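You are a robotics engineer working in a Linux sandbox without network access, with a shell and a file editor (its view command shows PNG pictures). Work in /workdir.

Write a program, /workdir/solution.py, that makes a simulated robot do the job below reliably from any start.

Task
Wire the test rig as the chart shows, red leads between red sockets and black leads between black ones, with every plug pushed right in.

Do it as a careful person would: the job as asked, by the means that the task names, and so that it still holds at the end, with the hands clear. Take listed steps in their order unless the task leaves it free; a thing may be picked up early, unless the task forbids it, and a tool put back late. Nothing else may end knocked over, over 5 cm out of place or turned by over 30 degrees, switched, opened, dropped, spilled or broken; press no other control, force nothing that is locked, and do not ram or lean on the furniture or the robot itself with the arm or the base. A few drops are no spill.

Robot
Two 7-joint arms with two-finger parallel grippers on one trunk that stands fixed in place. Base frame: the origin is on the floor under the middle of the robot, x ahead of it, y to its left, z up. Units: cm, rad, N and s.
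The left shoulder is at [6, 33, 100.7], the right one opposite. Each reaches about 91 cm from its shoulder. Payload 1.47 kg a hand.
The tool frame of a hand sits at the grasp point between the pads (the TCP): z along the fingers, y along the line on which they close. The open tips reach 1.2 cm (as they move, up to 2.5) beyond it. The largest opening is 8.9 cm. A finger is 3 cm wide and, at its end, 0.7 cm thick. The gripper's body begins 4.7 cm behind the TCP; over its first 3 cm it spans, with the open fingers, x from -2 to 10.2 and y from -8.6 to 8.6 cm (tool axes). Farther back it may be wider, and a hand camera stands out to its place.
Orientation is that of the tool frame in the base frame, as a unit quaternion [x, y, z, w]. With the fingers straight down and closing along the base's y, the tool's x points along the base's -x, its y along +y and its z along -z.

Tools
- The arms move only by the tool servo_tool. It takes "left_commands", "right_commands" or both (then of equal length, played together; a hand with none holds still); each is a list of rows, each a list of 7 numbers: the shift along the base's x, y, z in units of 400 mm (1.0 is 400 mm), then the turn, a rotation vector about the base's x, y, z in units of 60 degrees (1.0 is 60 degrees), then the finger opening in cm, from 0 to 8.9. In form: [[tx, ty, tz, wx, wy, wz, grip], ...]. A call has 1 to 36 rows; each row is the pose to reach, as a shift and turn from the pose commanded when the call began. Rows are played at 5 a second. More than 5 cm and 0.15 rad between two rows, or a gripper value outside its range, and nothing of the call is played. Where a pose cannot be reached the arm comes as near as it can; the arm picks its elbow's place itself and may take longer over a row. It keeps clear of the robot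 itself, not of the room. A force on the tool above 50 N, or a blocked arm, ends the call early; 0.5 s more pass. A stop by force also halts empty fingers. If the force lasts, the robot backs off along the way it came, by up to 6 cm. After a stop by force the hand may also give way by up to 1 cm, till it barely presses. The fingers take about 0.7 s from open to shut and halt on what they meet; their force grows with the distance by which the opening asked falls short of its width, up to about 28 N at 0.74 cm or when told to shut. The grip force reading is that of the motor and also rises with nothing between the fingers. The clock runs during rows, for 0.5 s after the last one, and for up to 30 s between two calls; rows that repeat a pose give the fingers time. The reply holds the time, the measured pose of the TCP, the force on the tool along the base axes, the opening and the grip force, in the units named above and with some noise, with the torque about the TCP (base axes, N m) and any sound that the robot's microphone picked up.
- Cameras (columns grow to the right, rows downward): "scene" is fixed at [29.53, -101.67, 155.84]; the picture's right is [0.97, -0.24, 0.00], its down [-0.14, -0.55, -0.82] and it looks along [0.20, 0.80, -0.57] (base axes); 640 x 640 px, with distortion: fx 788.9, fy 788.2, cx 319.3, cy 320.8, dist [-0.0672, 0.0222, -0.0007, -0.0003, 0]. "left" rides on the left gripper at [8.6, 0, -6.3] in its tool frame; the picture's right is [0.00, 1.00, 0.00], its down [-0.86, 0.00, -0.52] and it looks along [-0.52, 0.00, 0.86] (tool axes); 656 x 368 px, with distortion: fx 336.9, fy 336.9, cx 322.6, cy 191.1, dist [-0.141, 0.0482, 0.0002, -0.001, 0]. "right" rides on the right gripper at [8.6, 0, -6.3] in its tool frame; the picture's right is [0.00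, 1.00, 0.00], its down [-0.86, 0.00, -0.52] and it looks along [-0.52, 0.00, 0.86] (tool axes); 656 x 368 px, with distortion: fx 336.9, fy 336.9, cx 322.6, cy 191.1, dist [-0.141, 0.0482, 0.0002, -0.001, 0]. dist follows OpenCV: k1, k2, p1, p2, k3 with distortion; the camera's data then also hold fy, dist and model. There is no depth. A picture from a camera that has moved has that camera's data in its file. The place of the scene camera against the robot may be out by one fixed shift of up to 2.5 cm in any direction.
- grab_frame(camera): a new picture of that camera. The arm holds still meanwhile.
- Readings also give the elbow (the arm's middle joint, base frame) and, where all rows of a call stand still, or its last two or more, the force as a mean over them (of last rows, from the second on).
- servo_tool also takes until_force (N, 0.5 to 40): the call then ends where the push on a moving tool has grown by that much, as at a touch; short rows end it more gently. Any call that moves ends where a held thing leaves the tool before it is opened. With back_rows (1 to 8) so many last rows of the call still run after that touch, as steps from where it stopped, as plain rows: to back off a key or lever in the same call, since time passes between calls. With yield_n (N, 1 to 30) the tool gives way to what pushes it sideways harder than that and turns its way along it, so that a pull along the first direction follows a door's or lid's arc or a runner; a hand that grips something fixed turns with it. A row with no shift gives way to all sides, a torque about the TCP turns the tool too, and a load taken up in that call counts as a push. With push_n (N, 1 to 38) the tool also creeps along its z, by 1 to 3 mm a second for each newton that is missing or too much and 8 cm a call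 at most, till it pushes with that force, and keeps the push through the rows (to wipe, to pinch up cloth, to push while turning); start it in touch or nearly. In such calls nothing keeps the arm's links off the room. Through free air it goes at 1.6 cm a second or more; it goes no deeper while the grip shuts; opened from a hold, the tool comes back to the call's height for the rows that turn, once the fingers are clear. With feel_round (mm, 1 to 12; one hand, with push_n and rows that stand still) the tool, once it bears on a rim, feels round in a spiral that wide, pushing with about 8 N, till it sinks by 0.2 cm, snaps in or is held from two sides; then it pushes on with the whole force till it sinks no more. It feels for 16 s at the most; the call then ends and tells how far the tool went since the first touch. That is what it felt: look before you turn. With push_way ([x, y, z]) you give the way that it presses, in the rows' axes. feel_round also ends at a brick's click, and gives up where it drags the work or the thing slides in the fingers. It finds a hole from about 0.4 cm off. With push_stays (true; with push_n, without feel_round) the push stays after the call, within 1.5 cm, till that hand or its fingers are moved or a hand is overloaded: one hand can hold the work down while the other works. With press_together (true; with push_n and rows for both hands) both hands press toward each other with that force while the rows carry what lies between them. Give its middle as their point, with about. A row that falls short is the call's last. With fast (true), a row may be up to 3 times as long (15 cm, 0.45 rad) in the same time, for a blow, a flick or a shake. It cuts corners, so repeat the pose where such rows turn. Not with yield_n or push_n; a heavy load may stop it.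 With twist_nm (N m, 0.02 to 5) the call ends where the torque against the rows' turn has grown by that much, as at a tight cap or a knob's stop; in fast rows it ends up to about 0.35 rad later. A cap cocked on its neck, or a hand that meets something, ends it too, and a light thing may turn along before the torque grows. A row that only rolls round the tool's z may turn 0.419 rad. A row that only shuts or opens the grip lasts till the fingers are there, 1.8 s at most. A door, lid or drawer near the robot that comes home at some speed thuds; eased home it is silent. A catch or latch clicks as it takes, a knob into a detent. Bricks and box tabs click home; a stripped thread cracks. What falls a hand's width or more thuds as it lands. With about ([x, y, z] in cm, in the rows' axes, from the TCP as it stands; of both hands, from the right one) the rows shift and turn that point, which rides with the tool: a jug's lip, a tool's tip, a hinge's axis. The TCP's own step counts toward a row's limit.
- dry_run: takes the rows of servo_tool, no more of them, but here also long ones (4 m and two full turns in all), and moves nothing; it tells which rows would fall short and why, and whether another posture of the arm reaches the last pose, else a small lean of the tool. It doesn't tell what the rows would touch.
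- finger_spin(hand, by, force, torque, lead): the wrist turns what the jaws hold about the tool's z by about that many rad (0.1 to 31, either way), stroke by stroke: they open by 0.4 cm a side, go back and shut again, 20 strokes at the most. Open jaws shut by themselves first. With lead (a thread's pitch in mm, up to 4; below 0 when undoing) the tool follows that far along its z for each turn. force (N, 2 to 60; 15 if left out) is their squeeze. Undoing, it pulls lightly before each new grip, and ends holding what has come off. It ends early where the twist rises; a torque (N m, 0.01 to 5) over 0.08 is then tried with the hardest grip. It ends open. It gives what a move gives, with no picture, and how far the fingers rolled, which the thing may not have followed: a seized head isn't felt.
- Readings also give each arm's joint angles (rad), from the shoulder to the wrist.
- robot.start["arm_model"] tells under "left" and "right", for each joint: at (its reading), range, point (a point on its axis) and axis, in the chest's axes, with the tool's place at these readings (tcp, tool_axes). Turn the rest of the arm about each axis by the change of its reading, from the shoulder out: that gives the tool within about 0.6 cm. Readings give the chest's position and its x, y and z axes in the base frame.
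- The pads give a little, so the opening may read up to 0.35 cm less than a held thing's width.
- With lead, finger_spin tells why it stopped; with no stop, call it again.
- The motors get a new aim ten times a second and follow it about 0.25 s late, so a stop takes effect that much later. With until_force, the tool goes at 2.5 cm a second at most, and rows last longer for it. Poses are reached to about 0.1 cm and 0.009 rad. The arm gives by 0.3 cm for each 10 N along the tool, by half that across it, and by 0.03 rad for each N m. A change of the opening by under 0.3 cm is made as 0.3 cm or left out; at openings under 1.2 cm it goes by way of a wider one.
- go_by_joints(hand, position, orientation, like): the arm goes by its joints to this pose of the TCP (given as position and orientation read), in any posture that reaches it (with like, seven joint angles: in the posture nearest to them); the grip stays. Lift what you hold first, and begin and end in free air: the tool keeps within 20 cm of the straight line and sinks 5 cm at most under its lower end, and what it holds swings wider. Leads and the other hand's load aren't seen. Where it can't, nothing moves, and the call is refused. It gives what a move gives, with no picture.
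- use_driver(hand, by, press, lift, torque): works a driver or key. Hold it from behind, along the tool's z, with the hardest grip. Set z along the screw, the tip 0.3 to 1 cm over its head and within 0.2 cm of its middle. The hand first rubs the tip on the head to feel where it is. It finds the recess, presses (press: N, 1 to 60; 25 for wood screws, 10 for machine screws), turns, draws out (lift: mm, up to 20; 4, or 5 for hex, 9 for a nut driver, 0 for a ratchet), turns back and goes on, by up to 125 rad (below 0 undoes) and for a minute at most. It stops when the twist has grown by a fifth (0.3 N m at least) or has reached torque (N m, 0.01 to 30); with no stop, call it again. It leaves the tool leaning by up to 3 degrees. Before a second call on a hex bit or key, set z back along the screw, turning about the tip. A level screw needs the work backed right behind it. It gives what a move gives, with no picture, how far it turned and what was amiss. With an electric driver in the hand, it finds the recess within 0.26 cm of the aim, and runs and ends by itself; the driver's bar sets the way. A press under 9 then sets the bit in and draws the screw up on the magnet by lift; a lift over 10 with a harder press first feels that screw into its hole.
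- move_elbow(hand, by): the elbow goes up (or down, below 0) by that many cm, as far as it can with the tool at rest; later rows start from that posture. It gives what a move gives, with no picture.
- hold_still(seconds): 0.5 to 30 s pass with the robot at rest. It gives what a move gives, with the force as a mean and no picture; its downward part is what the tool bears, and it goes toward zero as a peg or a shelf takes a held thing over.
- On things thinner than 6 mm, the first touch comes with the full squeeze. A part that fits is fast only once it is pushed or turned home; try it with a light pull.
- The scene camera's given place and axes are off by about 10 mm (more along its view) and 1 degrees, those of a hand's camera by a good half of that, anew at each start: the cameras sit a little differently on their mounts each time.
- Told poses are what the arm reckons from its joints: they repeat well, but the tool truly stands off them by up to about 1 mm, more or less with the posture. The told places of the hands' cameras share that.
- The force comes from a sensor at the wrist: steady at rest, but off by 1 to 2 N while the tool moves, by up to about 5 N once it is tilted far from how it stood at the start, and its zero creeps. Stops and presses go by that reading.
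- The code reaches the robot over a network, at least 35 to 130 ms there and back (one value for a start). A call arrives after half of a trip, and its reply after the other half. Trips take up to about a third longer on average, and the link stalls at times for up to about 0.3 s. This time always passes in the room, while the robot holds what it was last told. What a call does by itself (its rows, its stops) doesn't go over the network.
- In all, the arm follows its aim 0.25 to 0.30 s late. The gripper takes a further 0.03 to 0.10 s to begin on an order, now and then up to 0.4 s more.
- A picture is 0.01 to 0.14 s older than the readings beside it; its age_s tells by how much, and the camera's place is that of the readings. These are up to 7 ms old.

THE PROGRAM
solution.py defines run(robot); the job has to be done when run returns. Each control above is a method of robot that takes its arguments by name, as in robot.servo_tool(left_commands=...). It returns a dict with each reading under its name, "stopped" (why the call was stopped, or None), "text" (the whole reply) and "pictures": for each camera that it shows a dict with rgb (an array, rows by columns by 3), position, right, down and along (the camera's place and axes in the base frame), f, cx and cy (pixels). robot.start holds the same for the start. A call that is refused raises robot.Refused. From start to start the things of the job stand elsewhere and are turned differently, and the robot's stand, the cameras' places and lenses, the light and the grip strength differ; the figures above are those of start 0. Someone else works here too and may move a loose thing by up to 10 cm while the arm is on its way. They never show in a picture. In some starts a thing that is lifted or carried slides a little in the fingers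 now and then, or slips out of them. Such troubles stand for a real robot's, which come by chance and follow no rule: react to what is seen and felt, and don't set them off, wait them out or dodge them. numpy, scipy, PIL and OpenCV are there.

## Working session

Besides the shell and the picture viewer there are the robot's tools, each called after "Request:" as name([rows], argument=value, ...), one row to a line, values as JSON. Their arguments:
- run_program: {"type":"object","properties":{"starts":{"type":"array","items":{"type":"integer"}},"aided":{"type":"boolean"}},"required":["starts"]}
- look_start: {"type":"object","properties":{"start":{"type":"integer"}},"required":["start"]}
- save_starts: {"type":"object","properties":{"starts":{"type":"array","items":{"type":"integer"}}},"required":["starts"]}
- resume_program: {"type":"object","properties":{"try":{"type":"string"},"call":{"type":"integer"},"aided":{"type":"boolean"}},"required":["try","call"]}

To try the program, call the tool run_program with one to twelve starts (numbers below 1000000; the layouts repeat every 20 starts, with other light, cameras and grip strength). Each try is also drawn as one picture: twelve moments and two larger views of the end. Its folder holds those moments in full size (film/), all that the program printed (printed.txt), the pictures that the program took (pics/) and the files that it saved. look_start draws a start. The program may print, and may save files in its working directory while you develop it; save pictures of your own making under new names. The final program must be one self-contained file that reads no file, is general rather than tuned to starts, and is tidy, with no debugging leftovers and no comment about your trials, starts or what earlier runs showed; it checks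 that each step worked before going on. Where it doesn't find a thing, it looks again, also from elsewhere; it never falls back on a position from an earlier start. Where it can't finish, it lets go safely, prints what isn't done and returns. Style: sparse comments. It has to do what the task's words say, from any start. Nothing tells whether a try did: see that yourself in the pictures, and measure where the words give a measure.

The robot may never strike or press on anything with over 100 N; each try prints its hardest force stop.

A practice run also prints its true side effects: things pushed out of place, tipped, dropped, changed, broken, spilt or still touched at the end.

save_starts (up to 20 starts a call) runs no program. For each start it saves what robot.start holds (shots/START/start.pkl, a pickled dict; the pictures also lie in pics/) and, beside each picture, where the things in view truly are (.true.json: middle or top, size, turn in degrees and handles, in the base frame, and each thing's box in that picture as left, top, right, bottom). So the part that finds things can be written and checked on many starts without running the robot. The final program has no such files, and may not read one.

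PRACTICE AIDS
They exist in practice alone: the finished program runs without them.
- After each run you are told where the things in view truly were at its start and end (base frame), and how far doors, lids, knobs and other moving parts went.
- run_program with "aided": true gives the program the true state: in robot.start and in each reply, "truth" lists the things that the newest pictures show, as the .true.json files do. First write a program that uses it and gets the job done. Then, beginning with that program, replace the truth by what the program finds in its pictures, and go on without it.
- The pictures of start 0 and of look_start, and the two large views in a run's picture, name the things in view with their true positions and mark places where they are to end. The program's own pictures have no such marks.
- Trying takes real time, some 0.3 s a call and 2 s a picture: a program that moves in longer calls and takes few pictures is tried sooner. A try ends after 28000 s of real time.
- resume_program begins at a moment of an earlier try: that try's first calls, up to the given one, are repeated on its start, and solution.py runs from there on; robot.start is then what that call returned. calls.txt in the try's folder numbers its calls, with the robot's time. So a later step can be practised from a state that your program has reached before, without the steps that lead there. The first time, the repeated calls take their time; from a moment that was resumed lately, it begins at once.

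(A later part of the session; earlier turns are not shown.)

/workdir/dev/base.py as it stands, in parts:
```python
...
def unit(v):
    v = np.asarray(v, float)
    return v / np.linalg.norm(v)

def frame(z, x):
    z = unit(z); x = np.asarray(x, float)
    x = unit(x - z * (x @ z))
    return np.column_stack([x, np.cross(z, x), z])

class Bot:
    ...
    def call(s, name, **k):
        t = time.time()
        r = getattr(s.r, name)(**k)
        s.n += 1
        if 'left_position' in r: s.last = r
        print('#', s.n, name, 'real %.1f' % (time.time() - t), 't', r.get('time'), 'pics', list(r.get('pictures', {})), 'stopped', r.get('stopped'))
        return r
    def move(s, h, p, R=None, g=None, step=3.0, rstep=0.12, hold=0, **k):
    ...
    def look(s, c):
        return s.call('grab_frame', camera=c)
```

```bash
cd /workdir; ls -R runs/002_start2 | head -80; cut -c1-400 runs/002_start2/printed.txt | head -70; cat runs/002_start2/calls.txt | cut -c1-200
```

```text
runs/002_start2:
calls.txt
film
film.png
pics
printed.txt
solution.py

runs/002_start2/film:
00_0s.png
01_7s.png
02_7s.png
03_13s.png
04_18s.png
05_21s.png
06_21s.png
07_22s.png
08_23s.png
09_24s.png
10_24s.png
11_24s.png

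runs/002_start2/pics:
000_left.json
000_left.png
000_right.json
000_right.png
000_scene.json
000_scene.png
002_right.json
002_right.png
004_right.json
004_right.png
007_left.json
007_left.png
009_left.json
009_left.png
012_right.json
012_right.png
015_right.json
015_right.png
017_right.json
017_right.png
019_right.json
019_right.png
021_right.json
021_right.png
022_scene.json
022_scene.png
024_scene.json
024_scene.png
026_scene.json
026_scene.png
027_right.json
027_right.png
029_scene.json
029_scene.png
030_right.json
030_right.png
/workdir/runs/002_start2 True 2
['red test lead', 'red banana plug', 'red banana plug', 'black test lead', 'black banana plug', 'black banana plug', 'red test lead', 'red banana plug', 'red banana plug', 'black test lead', 'black banana plug', 'black banana plug', 'red test lead', 'red banana plug', 'red banana plug', 'black test lead']
# 1 servo_tool real 1.3 t 2.8 pics [] stopped None
    right [62.03, -8.03, 95.15] [-0.2, 0.2, 0.0] 8.88 0.1 [0.48, 0.508, -0.082, 1.398, 0.042, 1.236, -2.745]
time: 2.8
left_position: [42.01, 19.35, 100.75]
left_orientation: [0.0, 1.0, 0.0, 0.0]
left_contact_force: [-0.3, 0.0, -0.1]
left_moment: [-0.01, -0.04, 0.0]
left_gripper_width: 8.88
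left_grip_force: 0.1
left_joint angles: [0.562, -0.312, -0.176, 2.236, -0.058, 1.215, -2.728]
left_elbow: [3.02, 36.0, 130.2]
right_position: [62.03, -8.03, 95.15]
right_orientation: [0.0, 1.0, 0.0, 0.0]
right_contact_force: [-0.2, 0.2, 0.0]
right_moment: [-0.03, -0.04, 0.01]
right_gripper_width: 8.88
right_grip_force: 0.1
right_joint angles: [0.48, 0.508, -0.082, 1.398, 0.042, 1.236, -2.745]
right_elbow: [22.89, -24.7, 123.7]
right joints allow a turn about the tool's z of: [6.283, -0.349]
chest position: [-0.0, 0.01, 100.71]
chest axes: [[1.0, 0.0, 0.0], [0.0, 1.0, 0.0], [0.0, 0.0, 1.0]]
# 2 grab_frame real 0.8 t None pics ['right'] stopped None
taken
dict_keys(['stopped', 'text', 'taken', 'truth', 'pictures'])
[{'name': 'red test lead', 'centre': [44.7, 21.1, 74.3], 'corners': [[41.6, 13.3, 74.2], [44.8, 12.8, 74.2], [48.6, 30.4, 74.6], [44.4, 31.2, 74.6]], 'top_z': 74.6}, {'name': 'red banana plug', 'centre': [44.9, 33.7, 74.6], 'size': [1.3, 1.3, 5.5], 'yaw': 133.0, 'tilt': 90, 'foot_top_z': [74.0, 75.3]}, {'name': 'red banana plug', 'centre': [49.0, 32.9, 74.6], 'size': [1.3, 1.3, 5.5], 'yaw': 168.0,
# 3 servo_tool real 0.7 t 4.5 pics [] stopped None
    right [65.92, -19.91, 88.01] [-0.1, 0.6, 0.2] 2.96 0.0 [0.325, 0.567, -0.14, 1.517, 0.086, 1.065, -2.978]
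# 4 grab_frame real 0.6 t None pics ['right'] stopped None
[{'name': 'red test lead', 'centre': [44.7, 21.1, 74.3], 'corners': [[41.6, 13.3, 74.2], [44.8, 12.8, 74.2], [48.6, 30.4, 74.6], [44.4, 31.2, 74.6]], 'top_z': 74.6}, {'name': 'red banana plug', 'centre': [44.9, 33.7, 74.6], 'size': [1.3, 1.3, 5.5], 'yaw': 133.0, 'tilt': 90, 'foot_top_z': [74.0, 75.3]}, {'name': 'red banana plug', 'centre': [49.0, 32.9, 74.6], 'size': [1.3, 1.3, 5.5], 'yaw': 168.0,
# 5 servo_tool real 1.2 t 7.3 pics [] stopped None
    left [64.0, 32.01, 87.98] [-0.2, 0.3, -0.2] 1.23 0.0 [-0.141, 0.457, 0.187, 1.695, -0.098, 1.0, -3.061]
# 6 grab_frame real 0.9 t None pics ['left'] stopped None
[{'name': 'red test lead', 'centre': [44.7, 21.1, 74.3], 'corners': [[41.6, 13.3, 74.2], [44.8, 12.8, 74.2], [48.6, 30.4, 74.6], [44.4, 31.2, 74.6]], 'top_z': 74.6}, {'name': 'red banana plug', 'centre': [44.9, 33.7, 74.6], 'size': [1.3, 1.3, 5.5], 'yaw': 133.0, 'tilt': 90, 'foot_top_z': [74.0, 75.3]}, {'name': 'red banana plug', 'centre': [49.0, 32.9, 74.6], 'size': [1.3, 1.3, 5.5], 'yaw': 168.0,
# 7 servo_tool real 1.5 t 10.3 pics [] stopped stopped in row 7 (left hand): the arm was blocked (forearm on something outside); the commanded pose is now the measured one
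    left [50.94, 31.81, 94.61] [0.0, -0.1, 0.0] 0.0 22.5 [-1.822, 0.12, 1.894, 2.142, -0.157, 1.054, -2.998]
# 8 grab_frame real 0.6 t None pics ['left'] stopped None
# 9 servo_tool real 1.3 t 13.1 pics [] stopped None
    right [46.96, -18.99, 85.94] [-0.1, 0.0, -0.2] 2.96 0.0 [0.415, 0.037, -0.086, 2.335, 0.002, 0.773, -2.812]
# 10 grab_frame real 0.9 t None pics ['right'] stopped None
# 11 servo_tool real 3.1 t 18.1 pics [] stopped None
    right [44.55, -18.57, 83.24] [-0.1, 0.0, -0.1] 2.96 0.1 [-0.97, 1.857, 1.885, 2.302, -1.576, 1.991, -3.065]
# 12 grab_frame real 1.0 t None pics ['right'] stopped None
# 13 servo_tool real 0.7 t 18.9 pics [] stopped None
    right [44.56, -18.57, 83.25] [0.0, 0.1, -0.1] 2.96 0.0 [-0.969, 1.854, 1.885, 2.3, -1.576, 1.993, -3.063]
# 14 grab_frame real 0.6 t None pics ['right'] stopped None
# 15 servo_tool real 0.8 t 20.3 pics [] stopped None
    right [44.56, -18.57, 83.25] [0.0, 0.0, -0.1] 0.0 22.7 [-0.969, 1.854, 1.885, 2.3, -1.576, 1.993, -3.063]
# 16 grab_frame real 0.6 t None pics ['right'] stopped None
# 17 servo_tool real 0.5 t 21.1 pics [] stopped None
    right [44.56, -18.57, 83.25] [-0.1, 0.1, -0.1] 0.0 22.8 [-0.969, 1.854, 1.885, 2.3, -1.576, 1.993, -3.063]
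# 18 grab_frame real 0.6 t None pics ['right'] stopped None
# 19 grab_frame real 1.0 t None pics ['scene'] stopped None
# 20 servo_tool real 0.4 t 22.0 pics [] stopped None
    right [44.56, -18.57, 83.25] [0.1, 0.2, 0.0] 0.0 22.8 [-0.969, 1.854, 1.885, 2.3, -1.576, 1.993, -3.063]
# 21 grab_frame real 0.9 t None pics ['scene'] stopped None
# 22 servo_tool real 0.5 t 22.8 pics [] stopped None
    right [44.49, -18.65, 83.26] [0.0, 0.1, -0.2] 0.0 22.8 [-0.953, 1.887, 1.901, 2.306, -1.6, 2.033, -3.06]
# 23 grab_frame real 1.0 t None pics ['scene'] stopped None
# 24 grab_frame real 0.6 t None pics ['right'] stopped None
# 25 servo_tool real 0.8 t 23.9 pics [] stopped None
    right [44.85, -18.22, 83.33] [0.0, -0.2, -0.1] 0.0 22.6 [-0.916, 1.873, 1.904, 2.297, -1.627, 2.056, -3.06]
# 26 grab_frame real 1.0 t None pics ['scene'] stopped None
# 27 grab_frame real 0.6 t None pics ['right'] stopped None
1 2.8 s servo_tool
2 2.9 s grab_frame
3 4.5 s servo_tool
4 4.5 s grab_frame
5 7.3 s servo_tool
6 7.3 s grab_frame
7 10.3 s servo_tool
8 10.3 s grab_frame
9 13.1 s servo_tool
10 13.1 s grab_frame
11 18.1 s servo_tool
12 18.2 s grab_frame
13 18.9 s servo_tool
14 19.0 s grab_frame
15 20.3 s servo_tool
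16 20.3 s grab_frame
17 21.1 s servo_tool
18 21.1 s grab_frame
19 21.2 s grab_frame
20 22.0 s servo_tool
21 22.1 s grab_frame
22 22.8 s servo_tool
23 22.9 s grab_frame
24 23.0 s grab_frame
25 23.9 s servo_tool
26 23.9 s grab_frame
27 24.0 s grab_frame
```

View /workdir/runs/002_start2/film.png

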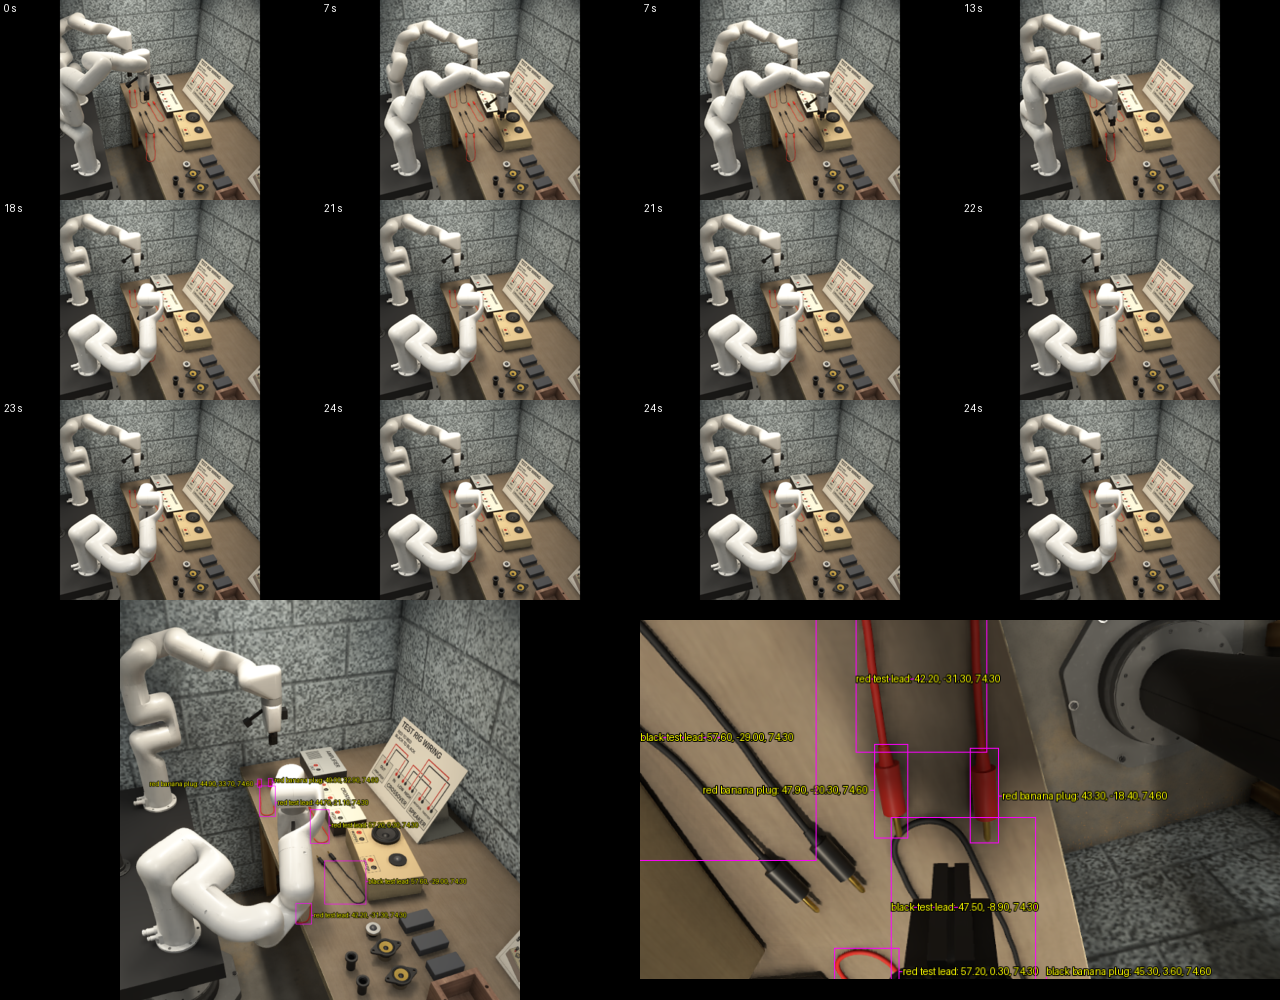

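```bash
cd /workdir; cat > dev/sheet.py <<'EOF'
import sys
from PIL import Image, ImageDraw
def sheet(files, out, cols=2, scale=1.0):
    ims=[Image.open(f).convert('RGB') for f in files]
    ims=[i.resize((int(i.width*scale),int(i.height*scale)),Image.LANCZOS) if scale!=1 else i for i in ims]
    w=max(i.width for i in ims)
    rows=[ims[i:i+cols] for i in range(0,len(ims),cols)]
    H=sum(max(i.height for i in r) for r in rows)
    S=Image.new('RGB',(w*cols,H)); y=0; k=0
    d=ImageDraw.Draw(S)
    for r in rows:
        for j,i in enumerate(r):
            S.paste(i,(j*w,y)); d.text((j*w+3,y+3),files[k].split('/')[-1],fill=(255,255,0)); k+=1
        y+=max(i.height for i in r)
    S.save(out)
if __name__=='__main__':
    sheet(sys.argv[4:],sys.argv[1],int(sys.argv[2]),float(sys.argv[3]))
EOF
P=runs/002_start2/pics; python3 dev/sheet.py v/a.png 2 1 $P/002_right.png $P/004_right.png $P/007_left.png $P/009_left.png $P/012_right.png $P/015_right.png
```

```text
(no output)
```

View /workdir/v/a.png

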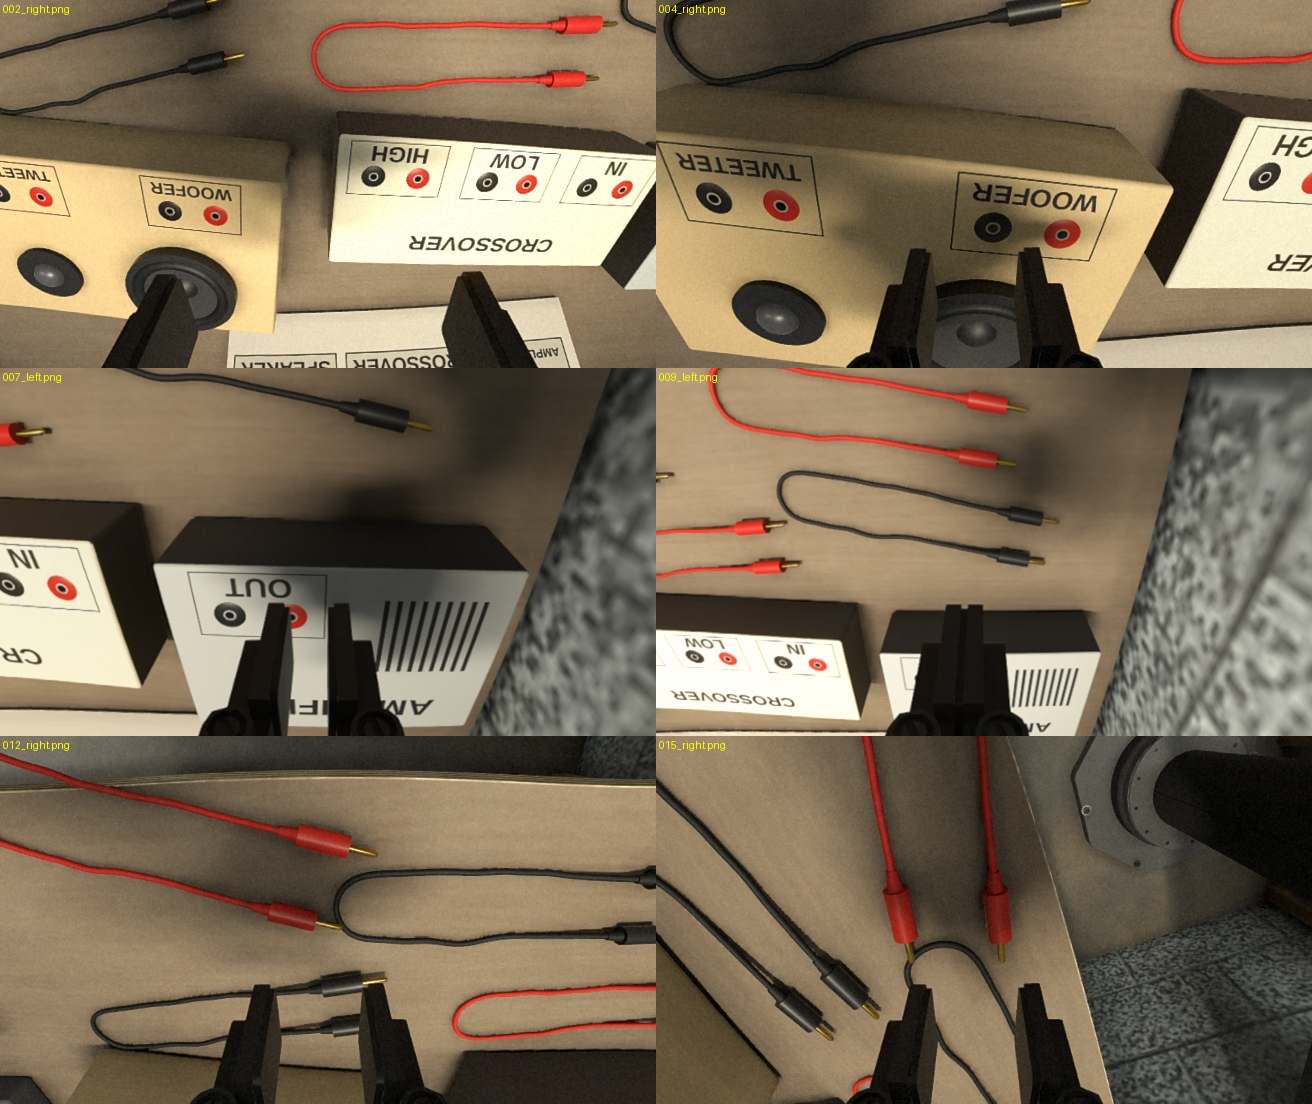

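```bash
cd /workdir; cat > dev/geo.py <<'EOF'
import numpy as np, cv2, json
def load(path):
    d=json.load(open(path.replace('.png','.json')))
    d['rgb']=cv2.imread(path)[:,:,::-1].copy()
    return d
class Cam:
    def __init__(s,d):
        s.rgb=d['rgb']; s.p=np.array(d['position'],float)
        R=np.column_stack([d['right'],d['down'],d['along']]).astype(float)
        u,_,v=np.linalg.svd(R); s.R=u@v
        s.K=np.array([[d['f'],0,d['cx']],[0,d.get('fy',d['f']),d['cy']],[0,0,1.]]); s.dist=np.array(d['dist'],float)
    def ray(s,uv):
        uv=np.asarray(uv,float).reshape(-1,1,2)
        n=cv2.undistortPointsIter(uv,s.K,s.dist,None,None,(3,30,1e-8)).reshape(-1,2)
        d=np.c_[n,np.ones(len(n))]@s.R.T
        return d/np.linalg.norm(d,axis=1,keepdims=True)
    def at_z(s,uv,z):
        d=s.ray(uv); return s.p+d*((z-s.p[2])/d[:,2])[:,None]
    def proj(s,P):
        c=(np.asarray(P,float).reshape(-1,3)-s.p)@s.R
        return cv2.projectPoints(c,np.zeros(3),np.zeros(3),s.K,s.dist)[0].reshape(-1,2)
def tri(obs):
    A=np.zeros((3,3)); b=np.zeros(3)
    for c,uv in obs:
        d=c.ray(uv)[0]; M=np.eye(3)-np.outer(d,d); A+=M; b+=M@c.p
    return np.linalg.solve(A,b)
def ortho(c,z,x0,x1,y0,y1,res):
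    xs=np.arange(x1,x0,-res); ys=np.arange(y1,y0,-res)
    X,Y=np.meshgrid(xs,ys,indexing='ij')
    P=np.c_[X.ravel(),Y.ravel(),np.full(X.size,z)]
    cc=(P-c.p)@c.R
    uv=c.proj(P).astype(np.float32)
    uv[(cc[:,2]<=0)|(np.hypot(cc[:,0],cc[:,1])>1.45*cc[:,2])]=-10
    return cv2.remap(c.rgb,uv[:,0].reshape(X.shape),uv[:,1].reshape(X.shape),cv2.INTER_CUBIC)
EOF
cat > /tmp/a.py <<'EOF'
import sys; sys.path.insert(0,'dev')
from geo import *
P='runs/002_start2/pics/'
c0=Cam(load(P+'000_right.png'));c2=Cam(load(P+'002_right.png'));c4=Cam(load(P+'004_right.png'))
l7=Cam(load(P+'007_left.png'));l9=Cam(load(P+'009_left.png'));l0=Cam(load(P+'000_left.png'))
print('woofer red',tri([(c0,(269,304)),(c2,(215.5,215.5)),(c4,(1062-656,234))]))
print('woofer blk',tri([(c0,(245,303)),(c2,(169.5,211)),(c4,(992-656,227))]))
print('tw red',tri([(c2,(41,197)),(c4,(781-656,205))]))
print('high blk',tri([(c0,(383,280)),(c2,(373,176.5)),(c4,(1264-656,176))]))
print('high red',tri([(c0,(411,280)),(c2,(417.5,178.5))]))
print('in red',tri([(l7,(62,587-368)),(l9,(817-656,665-368)),(l0,(958-656,674-368))]))
print('in blk',tri([(l7,(9,584-368)),(l9,(783-656,662-368)),(l0,(930-656,672-368))]))
print('out blk',tri([(l7,(229,614-368)),(l0,(1040-656,684-368))]))
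print('out red',tri([(l7,(293,616-368)),(l0,(1066-656,684-368))]))
ims=[]
for s in range(20):
    o=[ortho(Cam(load(f'shots/{s}/pics/000_{c}.png')),74,15,90,-50,75,0.25) for c in ('left','right')]
    im=o[0].copy(); im[:,260:]=o[1][:,260:]
    for y in range(-40,80,10): cv2.line(im,(int((75-y)*4),0),(int((75-y)*4),8 if y else 20),(255,255,0))
    for x in range(20,90,10): cv2.line(im,(0,int((90-x)*4)),(8,int((90-x)*4)),(255,255,0))
    cv2.putText(im,str(s),(20,30),0,0.7,(0,255,0),2)
    ims.append(im)
ims.append(ims[0]*0)
for g in range(2):
    k=ims[g*12:g*12+12]; 
    while len(k)%3: k.append(ims[0]*0)
    cv2.imwrite(f'v/o{g}.png',np.vstack([np.hstack(k[i:i+3]) for i in range(0,len(k),3)])[:,:,::-1])
EOF
python3 /tmp/a.py
```

```text
woofer red [ 67.11085469 -16.36885597  81.93523186]
woofer blk [ 66.98994046 -19.56330178  81.72187818]
tw red [ 65.79243233 -29.21143371  81.83246124]
high blk [65.36691472 -4.2096646  79.50997977]
high red [65.74201464 -0.72184601 79.22976369]
in red [66.23349194 16.87493236 79.82961536]
in blk [66.08674159 13.44346737 79.71044466]
out blk [67.31650201 26.90779318 80.54504735]
out red [67.75591475 30.31367536 80.22237023]
```

View /workdir/v/o0.png

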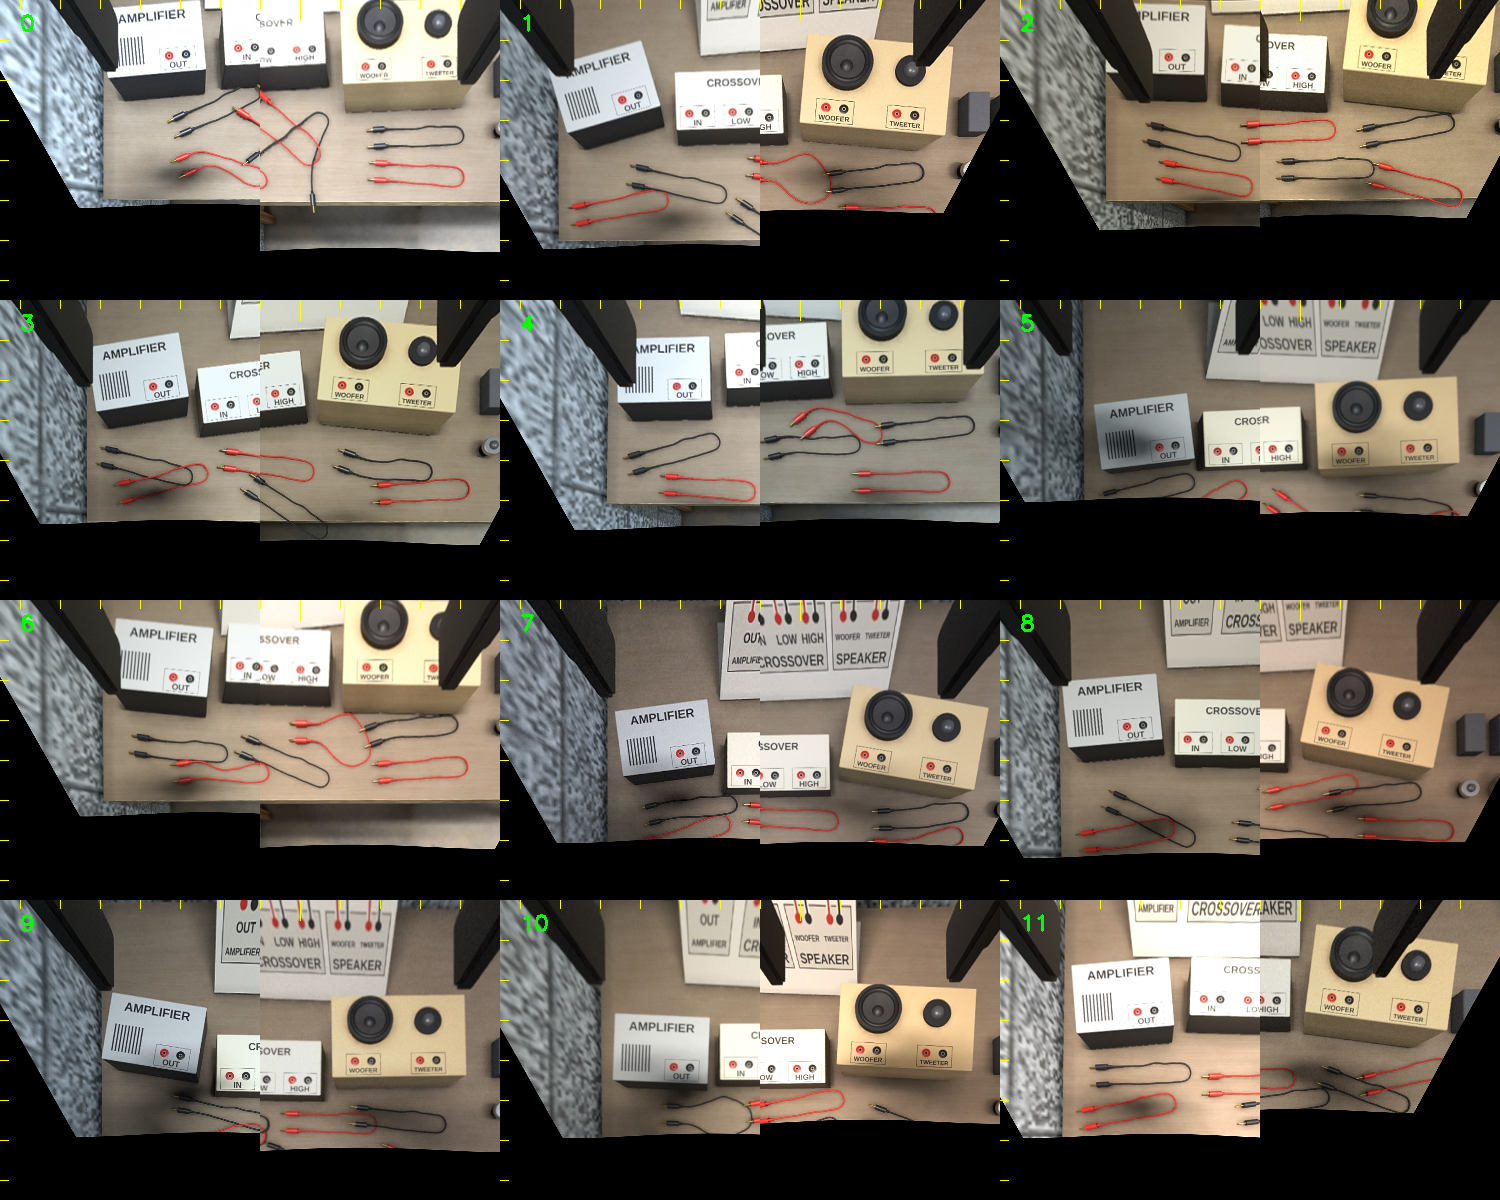

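```bash
cd /workdir; cat > dev/kin.py <<'EOF'
from scipy.optimize import least_squares
def rotm(axis, a):
    K = np.array([[0, -axis[2], axis[1]], [axis[2], 0, -axis[0]], [-axis[1], axis[0], 0]])
    return np.eye(3) + np.sin(a) * K + (1 - np.cos(a)) * K @ K

class Kin:
    def __init__(s, start, h):
        m = start['arm_model'][h]
        c = np.array(start['chest position'], float)
        s.at = np.array(m['at']); s.lo, s.hi = np.array(m['range']).T
        s.pt = np.array(m['point']) + c; s.ax = np.array([unit(a) for a in m['axis']])
        s.tcp = np.array(m['tcp']) + c
        u, _, v = np.linalg.svd(np.array(m['tool_axes']).T); s.R = u @ v
        s.side = 1 if h == 'left' else -1
    def fk(s, q):
        R = np.eye(3); t = np.zeros(3); P = []; A = []
        for i in range(7):
            P.append(R @ s.pt[i] + t); A.append(R @ s.ax[i])
            r = rotm(s.ax[i], q[i] - s.at[i])
            t = t + R @ (s.pt[i] - r @ s.pt[i]); R = R @ r
        return R @ s.tcp + t, R @ s.R, np.array(P), np.array(A)
    def ik(s, p, R, q0, wq=0.3):
        def res(q):
            pp, RR, P, A = s.fk(q)
            return np.r_[(pp - p) * 10, Rot.from_matrix(RR @ R.T).as_rotvec() * 300, (q - q0) * wq]
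        o = least_squares(res, np.clip(q0, s.lo + 0.11, s.hi - 0.11), bounds=(s.lo + 0.1, s.hi - 0.1))
        return o.x, np.linalg.norm(o.fun[:6]) / 10
EOF
cat > /tmp/a.py <<'EOF'
exec(open('dev/base.py').read()); exec(open('dev/kin.py').read())
import pickle
np.set_printoptions(precision=2,suppress=True,linewidth=200)
st=pickle.load(open('shots/2/start.pkl','rb'))
for h in ('right','left'):
    k=Kin(st,h)
    print(h,[x for x in k.fk(np.zeros(7))])
k=Kin(st,'right')
def pickR(a,al):
    a=unit(a); d=np.array([0,0,-1.])
    return frame(np.cos(al)*d+np.sin(al)*a,-a)
def insR(yaw,al):
    f=np.array([np.cos(yaw),np.sin(yaw),0]); d=np.array([0,0,-1.])
    return frame(np.cos(al)*f+np.sin(al)*d,-d)
q0=np.array([0.4,0,0,1.8,0,0.8,0])
for al in (0,15,25,35):
  print('al',al)
  for p in ([66,-1,83],[66,-30,85],[46,-1,83],[46,-25,85],[46,10,83],[66,17,83]):
    for yaw in (0,0.4):
        q,e=k.ik(np.array(p,float),insR(yaw,np.radians(al)),q0)
        P=k.fk(q)[2]
        print(p,yaw,q,'e %.2f'%e,'elbow',P[3],'wrist',P[4])
EOF
python3 /tmp/a.py
```

```text
right [array([ -4.1 , -33.  , 188.94]), array([[-1.,  0.,  0.],
       [-0., -1., -0.],
       [ 0., -0.,  1.]]), array([[  6.  , -32.99, 100.71],
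       [  6.  , -32.99, 100.71],
       [  6.  , -32.99, 130.01],
       [ 11.24, -32.99, 130.01],
       [  3.49, -32.99, 164.26],
       [  3.49, -32.99, 164.26],
       [ -4.11, -32.99, 173.96]]), array([[ 0.,  0.,  1.],
       [ 0.,  1.,  0.],
       [ 0.,  0.,  1.],
       [-0.,  1.,  0.],
       [ 0., -0.,  1.],
       [-0.,  1.,  0.],
       [ 0., -0.,  1.]])]
left [array([ -4.11,  33.01, 188.93]), array([[-1.,  0., -0.],
       [-0., -1., -0.],
       [-0., -0.,  1.]]), array([[  6.  ,  33.01, 100.71],
       [  6.  ,  33.01, 100.71],
       [  6.  ,  33.01, 130.01],
       [ 11.26,  33.01, 130.01],
       [  3.5 ,  33.01, 164.25],
       [  3.5 ,  33.01, 164.25],
       [ -4.1 ,  33.01, 173.95]]), array([[ 0.,  0., -1.],
       [-0.,  1.,  0.],
       [ 0., -0., -1.],
       [-0.,  1.,  0.],
       [ 0.,  0., -1.],
       [-0.,  1.,  0.],
       [ 0.,  0., -1.]])]
al 0
[66, -1, 83] 0 [ 0.9   1.26 -0.18  1.54  0.9  -1.22 -0.15] e 0.00 elbow [ 25.05 -10.48 104.74] wrist [41.32  0.16 75.49]
[66, -1, 83] 0.4 [ 0.57  1.17 -0.02  1.77  0.16 -1.37 -0.01] e 0.00 elbow [ 30.56 -17.57 107.39] wrist [ 43.23 -10.53  75.4 ]
[66, -30, 85] 0 [ 0.23  1.03 -0.16  2.13  0.14 -1.56  0.13] e 0.00 elbow [ 33.21 -27.54 111.46] wrist [ 41.32 -31.01  77.47]
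[66, -30, 85] 0.4 [-0.23  1.04  0.05  2.04 -0.61 -1.49 -0.  ] e 0.00 elbow [ 33.23 -39.09 111.05] wrist [ 43.26 -39.59  77.4 ]
[46, -1, 83] 0 [ 1.26  1.09 -0.12  2.09  1.19 -1.48  0.07] e 0.00 elbow [ 15.42  -6.24 109.72] wrist [21.32 -1.55 75.42]
[46, -1, 83] 0.4 [ 1.35  1.13 -0.42  2.37  0.7  -1.56  0.49] e 0.00 elbow [ 14.23  -5.55 108.78] wrist [ 24.67 -13.92  76.31]
[46, -25, 85] 0 [ 1.34  1.33 -0.63  2.77  0.86 -1.56  1.04] e 0.00 elbow [ 15.82  -5.03 103.52] wrist [ 21.32 -31.55  81.15]
[46, -25, 85] 0.4 [-0.94  1.32  0.62  2.77 -0.86 -1.56 -1.03] e 0.00 elbow [ 25.9  -54.91 103.77] wrist [ 20.73 -28.61  81.08]
[46, 10, 83] 0 [ 1.26  1.23 -0.02  1.58  1.28 -1.45 -0.31] e 0.00 elbow [ 15.06  -5.07 105.62] wrist [21.32 12.34 75.77]
[46, 10, 83] 0.4 [ 1.15  1.1  -0.05  2.    0.72 -1.51  0.01] e 0.00 elbow [ 17.96  -7.12 109.3 ] wrist [23.3   0.32 75.4 ]
[66, 17, 83] 0 [ 1.08  1.7  -0.38  0.48  1.57 -0.92 -0.86] e 3.83 elbow [21.07 -8.8  92.14] wrist [39.33 18.43 79.55]
[66, 17, 83] 0.4 [ 0.92  1.45 -0.11  1.09  0.61 -1.   -0.24] e 0.00 elbow [24.51 -9.74 99.17] wrist [42.57  9.05 75.62]
al 15
[66, -1, 83] 0 [ 0.97  1.06 -0.23  1.72  0.98 -0.92 -0.19] e 0.00 elbow [ 22.85 -10.56 110.64] wrist [40.23  0.46 82.18]
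[66, -1, 83] 0.4 [ 0.58  0.95 -0.03  1.96  0.17 -1.07 -0.01] e 0.00 elbow [ 28.6  -18.49 113.54] wrist [ 42.19 -10.94  82.05]
[66, -30, 85] 0 [ 0.21  0.79 -0.13  2.3   0.09 -1.24  0.09] e 0.00 elbow [ 30.08 -28.64 117.65] wrist [ 40.2  -30.69  84.08]
[66, -30, 85] 0.4 [-0.25  0.82  0.05  2.19 -0.64 -1.18  0.05] e 0.00 elbow [ 30.22 -38.91 116.97] wrist [ 42.38 -40.4   84.06]
[46, -1, 83] 0 [ 0.76  0.39  0.27  2.42 -2.04  1.23  2.78] e 0.00 elbow [ 16.58 -21.08 125.85] wrist [24.   -3.67 96.26]
[46, -1, 83] 0.4 [ 0.92  0.81 -0.01  2.49  0.5  -1.45  0.09] e 0.00 elbow [ 21.02 -13.22 117.13] wrist [ 22.49 -11.63  82.08]
[46, -25, 85] 0 [ 1.03  0.86 -0.52  2.89  0.48 -1.56  0.61] e 0.00 elbow [ 21.27 -12.77 116.32] wrist [ 20.55 -29.33  85.36]
[46, -25, 85] 0.4 [-0.62  0.85  0.5   2.89 -0.49 -1.56 -0.59] e 0.00 elbow [ 27.9  -45.49 116.51] wrist [ 20.88 -31.    85.31]
[46, 10, 83] 0 [ 1.02  0.58  0.14  2.08 -1.86  1.2   2.64] e 0.00 elbow [ 16.04 -15.25 122.39] wrist [23.88  6.32 95.81]
[46, 10, 83] 0.4 [ 1.17  0.88 -0.04  2.17  0.75 -1.21 -0.04] e 0.00 elbow [ 16.43  -9.29 115.37] wrist [22.1   0.26 82.06]
[66, 17, 83] 0 [ 1.02  1.56 -0.04  0.48  1.57 -0.89 -1.15] e 2.89 elbow [21.63 -8.16 95.71] wrist [39.83 20.56 86.93]
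[66, 17, 83] 0.4 [ 1.02  1.22 -0.24  1.36  0.7  -0.71 -0.17] e 0.00 elbow [ 22.38  -8.73 106.08] wrist [41.74  8.19 82.16]
al 25
[66, -1, 83] 0 [ 1.04  0.96 -0.32  1.76  1.09 -0.67 -0.28] e 0.00 elbow [ 20.96 -10.66 113.48] wrist [40.55  1.12 86.82]
[66, -1, 83] 0.4 [ 0.59  0.82 -0.05  2.02  0.18 -0.83 -0.02] e 0.00 elbow [ 26.89 -19.3  116.9 ] wrist [ 42.37 -10.8   86.55]
[66, -30, 85] 0 [ 0.21  0.64 -0.13  2.35  0.07 -0.97  0.08] e 0.00 elbow [ 27.33 -29.26 121.12] wrist [ 40.43 -30.57  88.56]
[66, -30, 85] 0.4 [-0.27  0.68  0.06  2.24 -0.69 -0.93  0.12] e 0.00 elbow [ 27.72 -38.7  120.24] wrist [ 42.82 -40.8   88.6 ]
[46, -1, 83] 0 [ 0.67  0.3   0.29  2.41 -1.98  0.99  2.66] e 0.00 elbow [ 15.73 -23.38 127.14] wrist [26.47 -4.54 99.52]
[46, -1, 83] 0.4 [ 0.91  0.64  0.01  2.56  0.51 -1.19  0.03] e 0.00 elbow [ 19.16 -15.86 121.18] wrist [ 22.51 -11.13  86.55]
[46, -25, 85] 0 [ 0.56  0.52 -0.1   2.94  0.4  -1.4   0.18] e 0.00 elbow [ 22.44 -23.41 123.6 ] wrist [ 20.48 -26.39  88.66]
[46, -25, 85] 0.4 [-0.01  0.52 -0.05  2.93 -0.43 -1.42 -0.11] e 0.00 elbow [ 25.05 -33.4  123.57] wrist [ 22.13 -34.18  88.59]
[46, 10, 83] 0 [ 0.96  0.51  0.15  2.08 -1.77  1.01  2.51] e 0.00 elbow [ 16.2  -17.22 123.8 ] wrist [26.22  5.52 98.99]
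[46, 10, 83] 0.4 [ 1.18  0.74 -0.05  2.22  0.8  -0.98 -0.12] e 0.00 elbow [ 15.28 -11.28 118.82] wrist [22.11  0.89 86.59]
[66, 17, 83] 0 [ 1.52  1.44 -1.16  1.39  0.16  0.19  1.27] e 0.00 elbow [ 12.29  -3.95 102.43] wrist [42.69  9.74 91.42]
[66, 17, 83] 0.4 [ 1.16  1.14 -0.48  1.47  0.66 -0.43  0.03] e 0.00 elbow [ 19.55  -7.74 108.75] wrist [42.52  6.84 86.55]
al 35
[66, -1, 83] 0 [ 1.38  1.   -0.83  1.93  0.63 -0.21  0.4 ] e 0.00 elbow [ 14.87  -7.71 113.68] wrist [41.76 -3.93 91.42]
[66, -1, 83] 0.4 [ 0.62  0.71 -0.08  2.03  0.18 -0.56 -0.02] e 0.00 elbow [ 25.1  -19.92 119.42] wrist [ 43.3  -10.41  90.93]
[66, -30, 85] 0 [ 0.2   0.51 -0.13  2.36  0.05 -0.68  0.06] e 0.00 elbow [ 24.58 -29.9  123.75] wrist [ 41.43 -30.46  92.94]
[66, -30, 85] 0.4 [-0.36  0.57  0.15  2.23 -0.8  -0.64  0.23] e 0.00 elbow [ 25.17 -39.26 122.6 ] wrist [ 44.13 -41.09  93.09]
[46, -1, 83] 0 [ 0.63  0.25  0.25  2.38 -1.85  0.76  2.49] e 0.00 elbow [ 15.08 -24.83 127.85] wrist [ 29.25  -5.6  102.11]
[46, -1, 83] 0.4 [ 0.91  0.47  0.01  2.59  0.56 -0.89 -0.06] e 0.00 elbow [ 16.95 -18.71 124.42] wrist [ 23.19 -10.14  90.94]
[46, -25, 85] 0 [ 0.52  0.25 -0.06  2.97  0.43 -1.03  0.06] e 0.00 elbow [ 16.96 -27.07 127.74] wrist [ 21.43 -25.46  92.94]
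[46, -25, 85] 0.4 [ 0.04  0.26 -0.12  2.97 -0.47 -1.05 -0.01] e 0.00 elbow [ 18.55 -33.08 127.7 ] wrist [ 23.32 -34.47  92.93]
[46, 10, 83] 0 [ 0.94  0.46  0.1   2.06 -1.61  0.81  2.34] e 0.00 elbow [ 16.01 -18.49 124.69] wrist [ 28.82   4.56 101.5 ]
[46, 10, 83] 0.4 [ 1.23  0.62 -0.11  2.22  0.92 -0.71 -0.24] e 0.00 elbow [ 13.65 -13.04 121.43] wrist [22.77  2.17 91.12]
[66, 17, 83] 0 [ 1.38  1.22 -0.93  1.35 -0.03  0.27  1.21] e 0.00 elbow [ 15.45  -5.65 107.71] wrist [44.25  9.89 94.96]
[66, 17, 83] 0.4 [ 1.18  1.06 -0.57  1.51  0.36 -0.18  0.31] e 0.00 elbow [ 19.15  -8.46 111.26] wrist [44.47  5.37 91.23]
```

```bash
cd /workdir; cat >> dev/kin.py <<'EOF'

DOWN = np.array([0, 0, -1.])
def pickR(a, al):
    a = unit(a)
    return frame(np.cos(al) * DOWN + np.sin(al) * a, -a)
def insR(yaw, al):
    f = np.array([np.cos(yaw), np.sin(yaw), 0])
    return frame(np.cos(al) * f + np.sin(al) * DOWN, -DOWN)
def jump(b, h, p, R, q0):
    k = Kin(b.r.start if 'arm_model' in b.r.start else b.model, h)
    q, e = k.ik(np.array(p, float), R, np.array(q0, float))
    r = b.call('go_by_joints', hand=h, position=[float(x) for x in p], orientation=[float(x) for x in Rot.from_matrix(R).as_quat()], like=[float(x) for x in q])
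    print('   want', q.round(2), e, 'got', r[h + '_joint angles'], r[h + '_position'], r[h + '_elbow'])
    return r
EOF
cat > dev/e1.py <<'EOF'
def run(robot):
    b = Bot(robot)
    al = np.radians(25)
    jump(b, 'left', [45, 32, 105], frame([0.2,-0.5,-1],[1,0,0]), [0.3,0,0,2,0,1,0]); b.look('left')
    R = pickR([0,1,0], 0)
    jump(b, 'right', [54, -48, 95], R, [0.0,0,0,2,0,1,1.5]); b.look('right')
    for g in (8.9, 5, 3, 2.2, 1.3, 0):
        b.move('right', [50, -44, 78], R, g=g, hold=2)
        r = b.move('right', [50, -44, 74.5], R, until_force=3, step=0.2)
        b.move('right', [50, -44, 78], R)
    b.move('right', [50, -44, 92], R, g=3)
    R = pickR([0.02,1,0], al)
    c = np.array([54.4,12.4,74.65])
    tcp = c - R[:,2]*2.45 - R[:,0]*1.0
    tcp[2] = 74.15 + 2.45*np.cos(al) + 1.5*np.sin(al)
    b.move('right', tcp+[0,0,12], R); b.look('right')
    b.move('right', tcp+[0,0,4], R); b.look('right'); b.look('left')
    b.move('right', tcp, R, until_force=4); b.look('right')
    b.move('right', tcp, R, g=0, hold=3); b.look('right'); b.look('left')
    b.move('right', tcp+[0,0,5], R); b.look('right'); b.look('left')
    b.move('right', tcp+[0,0,14], R); b.look('right'); b.look('left'); b.look('scene')
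    R2 = insR(np.pi/2, al)
    b.move('right', [54.4,12.4,90], insR(0.9, al)); b.look('right'); b.look('left'); b.look('scene')
    b.move('right', [63,-1,90], insR(0.2, al)); b.look('right'); b.look('left'); b.look('scene')
    b.move('right', [64,-1,86], insR(0.2, al)); b.look('right'); b.look('left'); b.look('scene')
EOF
cat dev/base.py dev/kin.py dev/e1.py > solution.py
```

```text
(no output)
```

Request:
run_program(starts=[2])

```text
start 2: the program ran to its end; ended at 61 s after 52 calls; force stops 0; side effects: rig red lead2 a is still touched; picture: runs/003_start2/film.png
truly, at the start (base frame, cm): red test lead middle [44.7, 21.1, 74.3]; red banana plug middle [44.9, 33.7, 74.6], turned 133.0 degrees; red banana plug middle [49.0, 32.9, 74.6], turned 168.0 degrees; black test lead middle [53.4, 24.3, 74.3]; black banana plug middle [54.0, 37.0, 74.6], turned 166.0 degrees; black banana plug middle [58.1, 36.1, 74.6], turned 167.0 degrees; red test lead middle [57.2, 0.3, 74.3]; red banana plug middle [54.4, 12.6, 74.6], turned 145.0 degrees; red banana plug middle [58.6, 12.9, 74.6], turned -178.0 degrees; black test lead middle [47.5, -8.9, 74.3]; black banana plug middle [45.3, 3.6, 74.6], turned 35.0 degrees; black banana plug middle [49.5, 3.5, 74.6], turned -179.0 degrees; red test lead middle [42.2, -31.3, 74.3]; red banana plug middle [43.3, -18.4, 74.6], turned -14.0 degrees; red banana plug middle [47.9, -20.3, 74.6], turned -16.0 degrees; black test lead middle [57.6, -29.0, 74.3]
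truly, at the end (base frame, cm): red test lead middle [44.7, 21.1, 74.3]; red banana plug middle [44.9, 33.7, 74.6], turned 133.0 degrees; red banana plug middle [49.0, 32.9, 74.6], turned 168.0 degrees; black test lead middle [53.4, 24.3, 74.3]; black banana plug middle [54.0, 37.0, 74.6], turned 166.0 degrees; black banana plug middle [58.1, 36.1, 74.6], turned 167.0 degrees; red test lead middle [66.1, -0.7, 83.3]; red banana plug middle [66.3, -0.5, 85.7], turned 7.0 degrees; red banana plug middle [59.9, 13.8, 75.3], turned 179.0 degrees; black test lead middle [47.5, -8.9, 74.3]; black banana plug middle [45.3, 3.6, 74.6], turned 35.0 degrees; black banana plug middle [49.5, 3.5, 74.6], turned -179.0 degrees; red test lead middle [42.2, -31.3, 74.3]; red banana plug middle [43.3, -18.4, 74.6], turned -14.0 degrees; red banana plug middle [47.9, -20.3, 74.6], turned -16.0 degrees; black test lead middle [57.6, -29.0, 74.3]
2.042]
# 25 grab_frame real 1.0 t None pics ['right'] stopped None
# 26 servo_tool real 0.6 t 45.3 pics [] stopped None
    right [54.44, 12.36, 80.99] [0.1, 0.2, 0.0] 3.0 0.0 [0.466, 0.688, 0.262, 1.67, 0.339, 0.546, 1.972]
# 27 grab_frame real 0.5 t None pics ['right'] stopped None
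# 28 grab_frame real 0.6 t None pics ['left'] stopped None
# 29 servo_tool real 1.0 t 47.5 pics [] stopped None
    right [54.37, 12.2, 77.05] [-0.2, -0.1, -0.2] 3.0 0.1 [0.466, 0.763, 0.267, 1.672, 0.351, 0.473, 1.937]
# 30 grab_frame real 0.6 t None pics ['right'] stopped None
# 31 servo_tool real 1.2 t 49.0 pics [] stopped None
    right [54.39, 12.26, 77.03] [0.2, 0.6, 1.8] 1.33 27.8 [0.463, 0.766, 0.271, 1.667, 0.349, 0.476, 1.929]
# 32 grab_frame real 0.6 t None pics ['right'] stopped None
# 33 grab_frame real 0.6 t None pics ['left'] stopped None
# 34 servo_tool real 1.5 t 50.2 pics [] stopped None
    right [54.39, 12.26, 81.93] [0.2, -0.1, -0.5] 1.33 27.7 [0.478, 0.67, 0.246, 1.663, 0.337, 0.578, 1.979]
# 35 grab_frame real 0.7 t None pics ['right'] stopped None
# 36 grab_frame real 0.6 t None pics ['left'] stopped None
# 37 servo_tool real 1.7 t 51.7 pics [] stopped None
    right [54.35, 12.25, 91.0] [0.0, -0.3, -0.9] 1.33 28.0 [0.454, 0.531, 0.264, 1.616, 0.297, 0.75, 2.065]
# 38 grab_frame real 0.7 t None pics ['right'] stopped None
# 39 grab_frame real 0.6 t None pics ['left'] stopped None
# 40 grab_frame real 0.8 t None pics ['scene'] stopped None
# 41 servo_tool real 6.3 t 57.2 pics [] stopped None
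    right [54.45, 12.46, 89.97] [-0.2, 0.4, -0.4] 1.33 27.5 [1.389, 0.944, -1.031, 2.021, -0.604, -1.011, 1.019]
# 42 grab_frame real 1.0 t None pics ['right'] stopped None
# 43 grab_frame real 0.6 t None pics ['left'] stopped None
# 44 grab_frame real 0.8 t None pics ['scene'] stopped None
# 45 servo_tool real 2.1 t 59.1 pics [] stopped None
    right [63.0, -1.09, 89.94] [-0.2, 0.0, -0.3] 1.33 27.8 [1.562, 1.002, -1.187, 2.192, -0.171, -0.559, 1.114]
# 46 grab_frame real 0.7 t None pics ['right'] stopped None
# 47 grab_frame real 0.6 t None pics ['left'] stopped None
# 48 grab_frame real 0.8 t None pics ['scene'] stopped None
# 49 servo_tool real 1.3 t 60.3 pics [] stopped None
    right [64.07, -1.02, 86.06] [-0.4, -0.1, 0.2] 1.33 27.5 [1.497, 1.115, -1.122, 2.135, -0.099, -0.602, 1.131]
# 50 grab_frame real 0.7 t None pics ['right'] stopped None
# 51 grab_frame real 0.6 t None pics ['left'] stopped None
# 52 grab_frame real 0.8 t None pics ['scene'] stopped None
```

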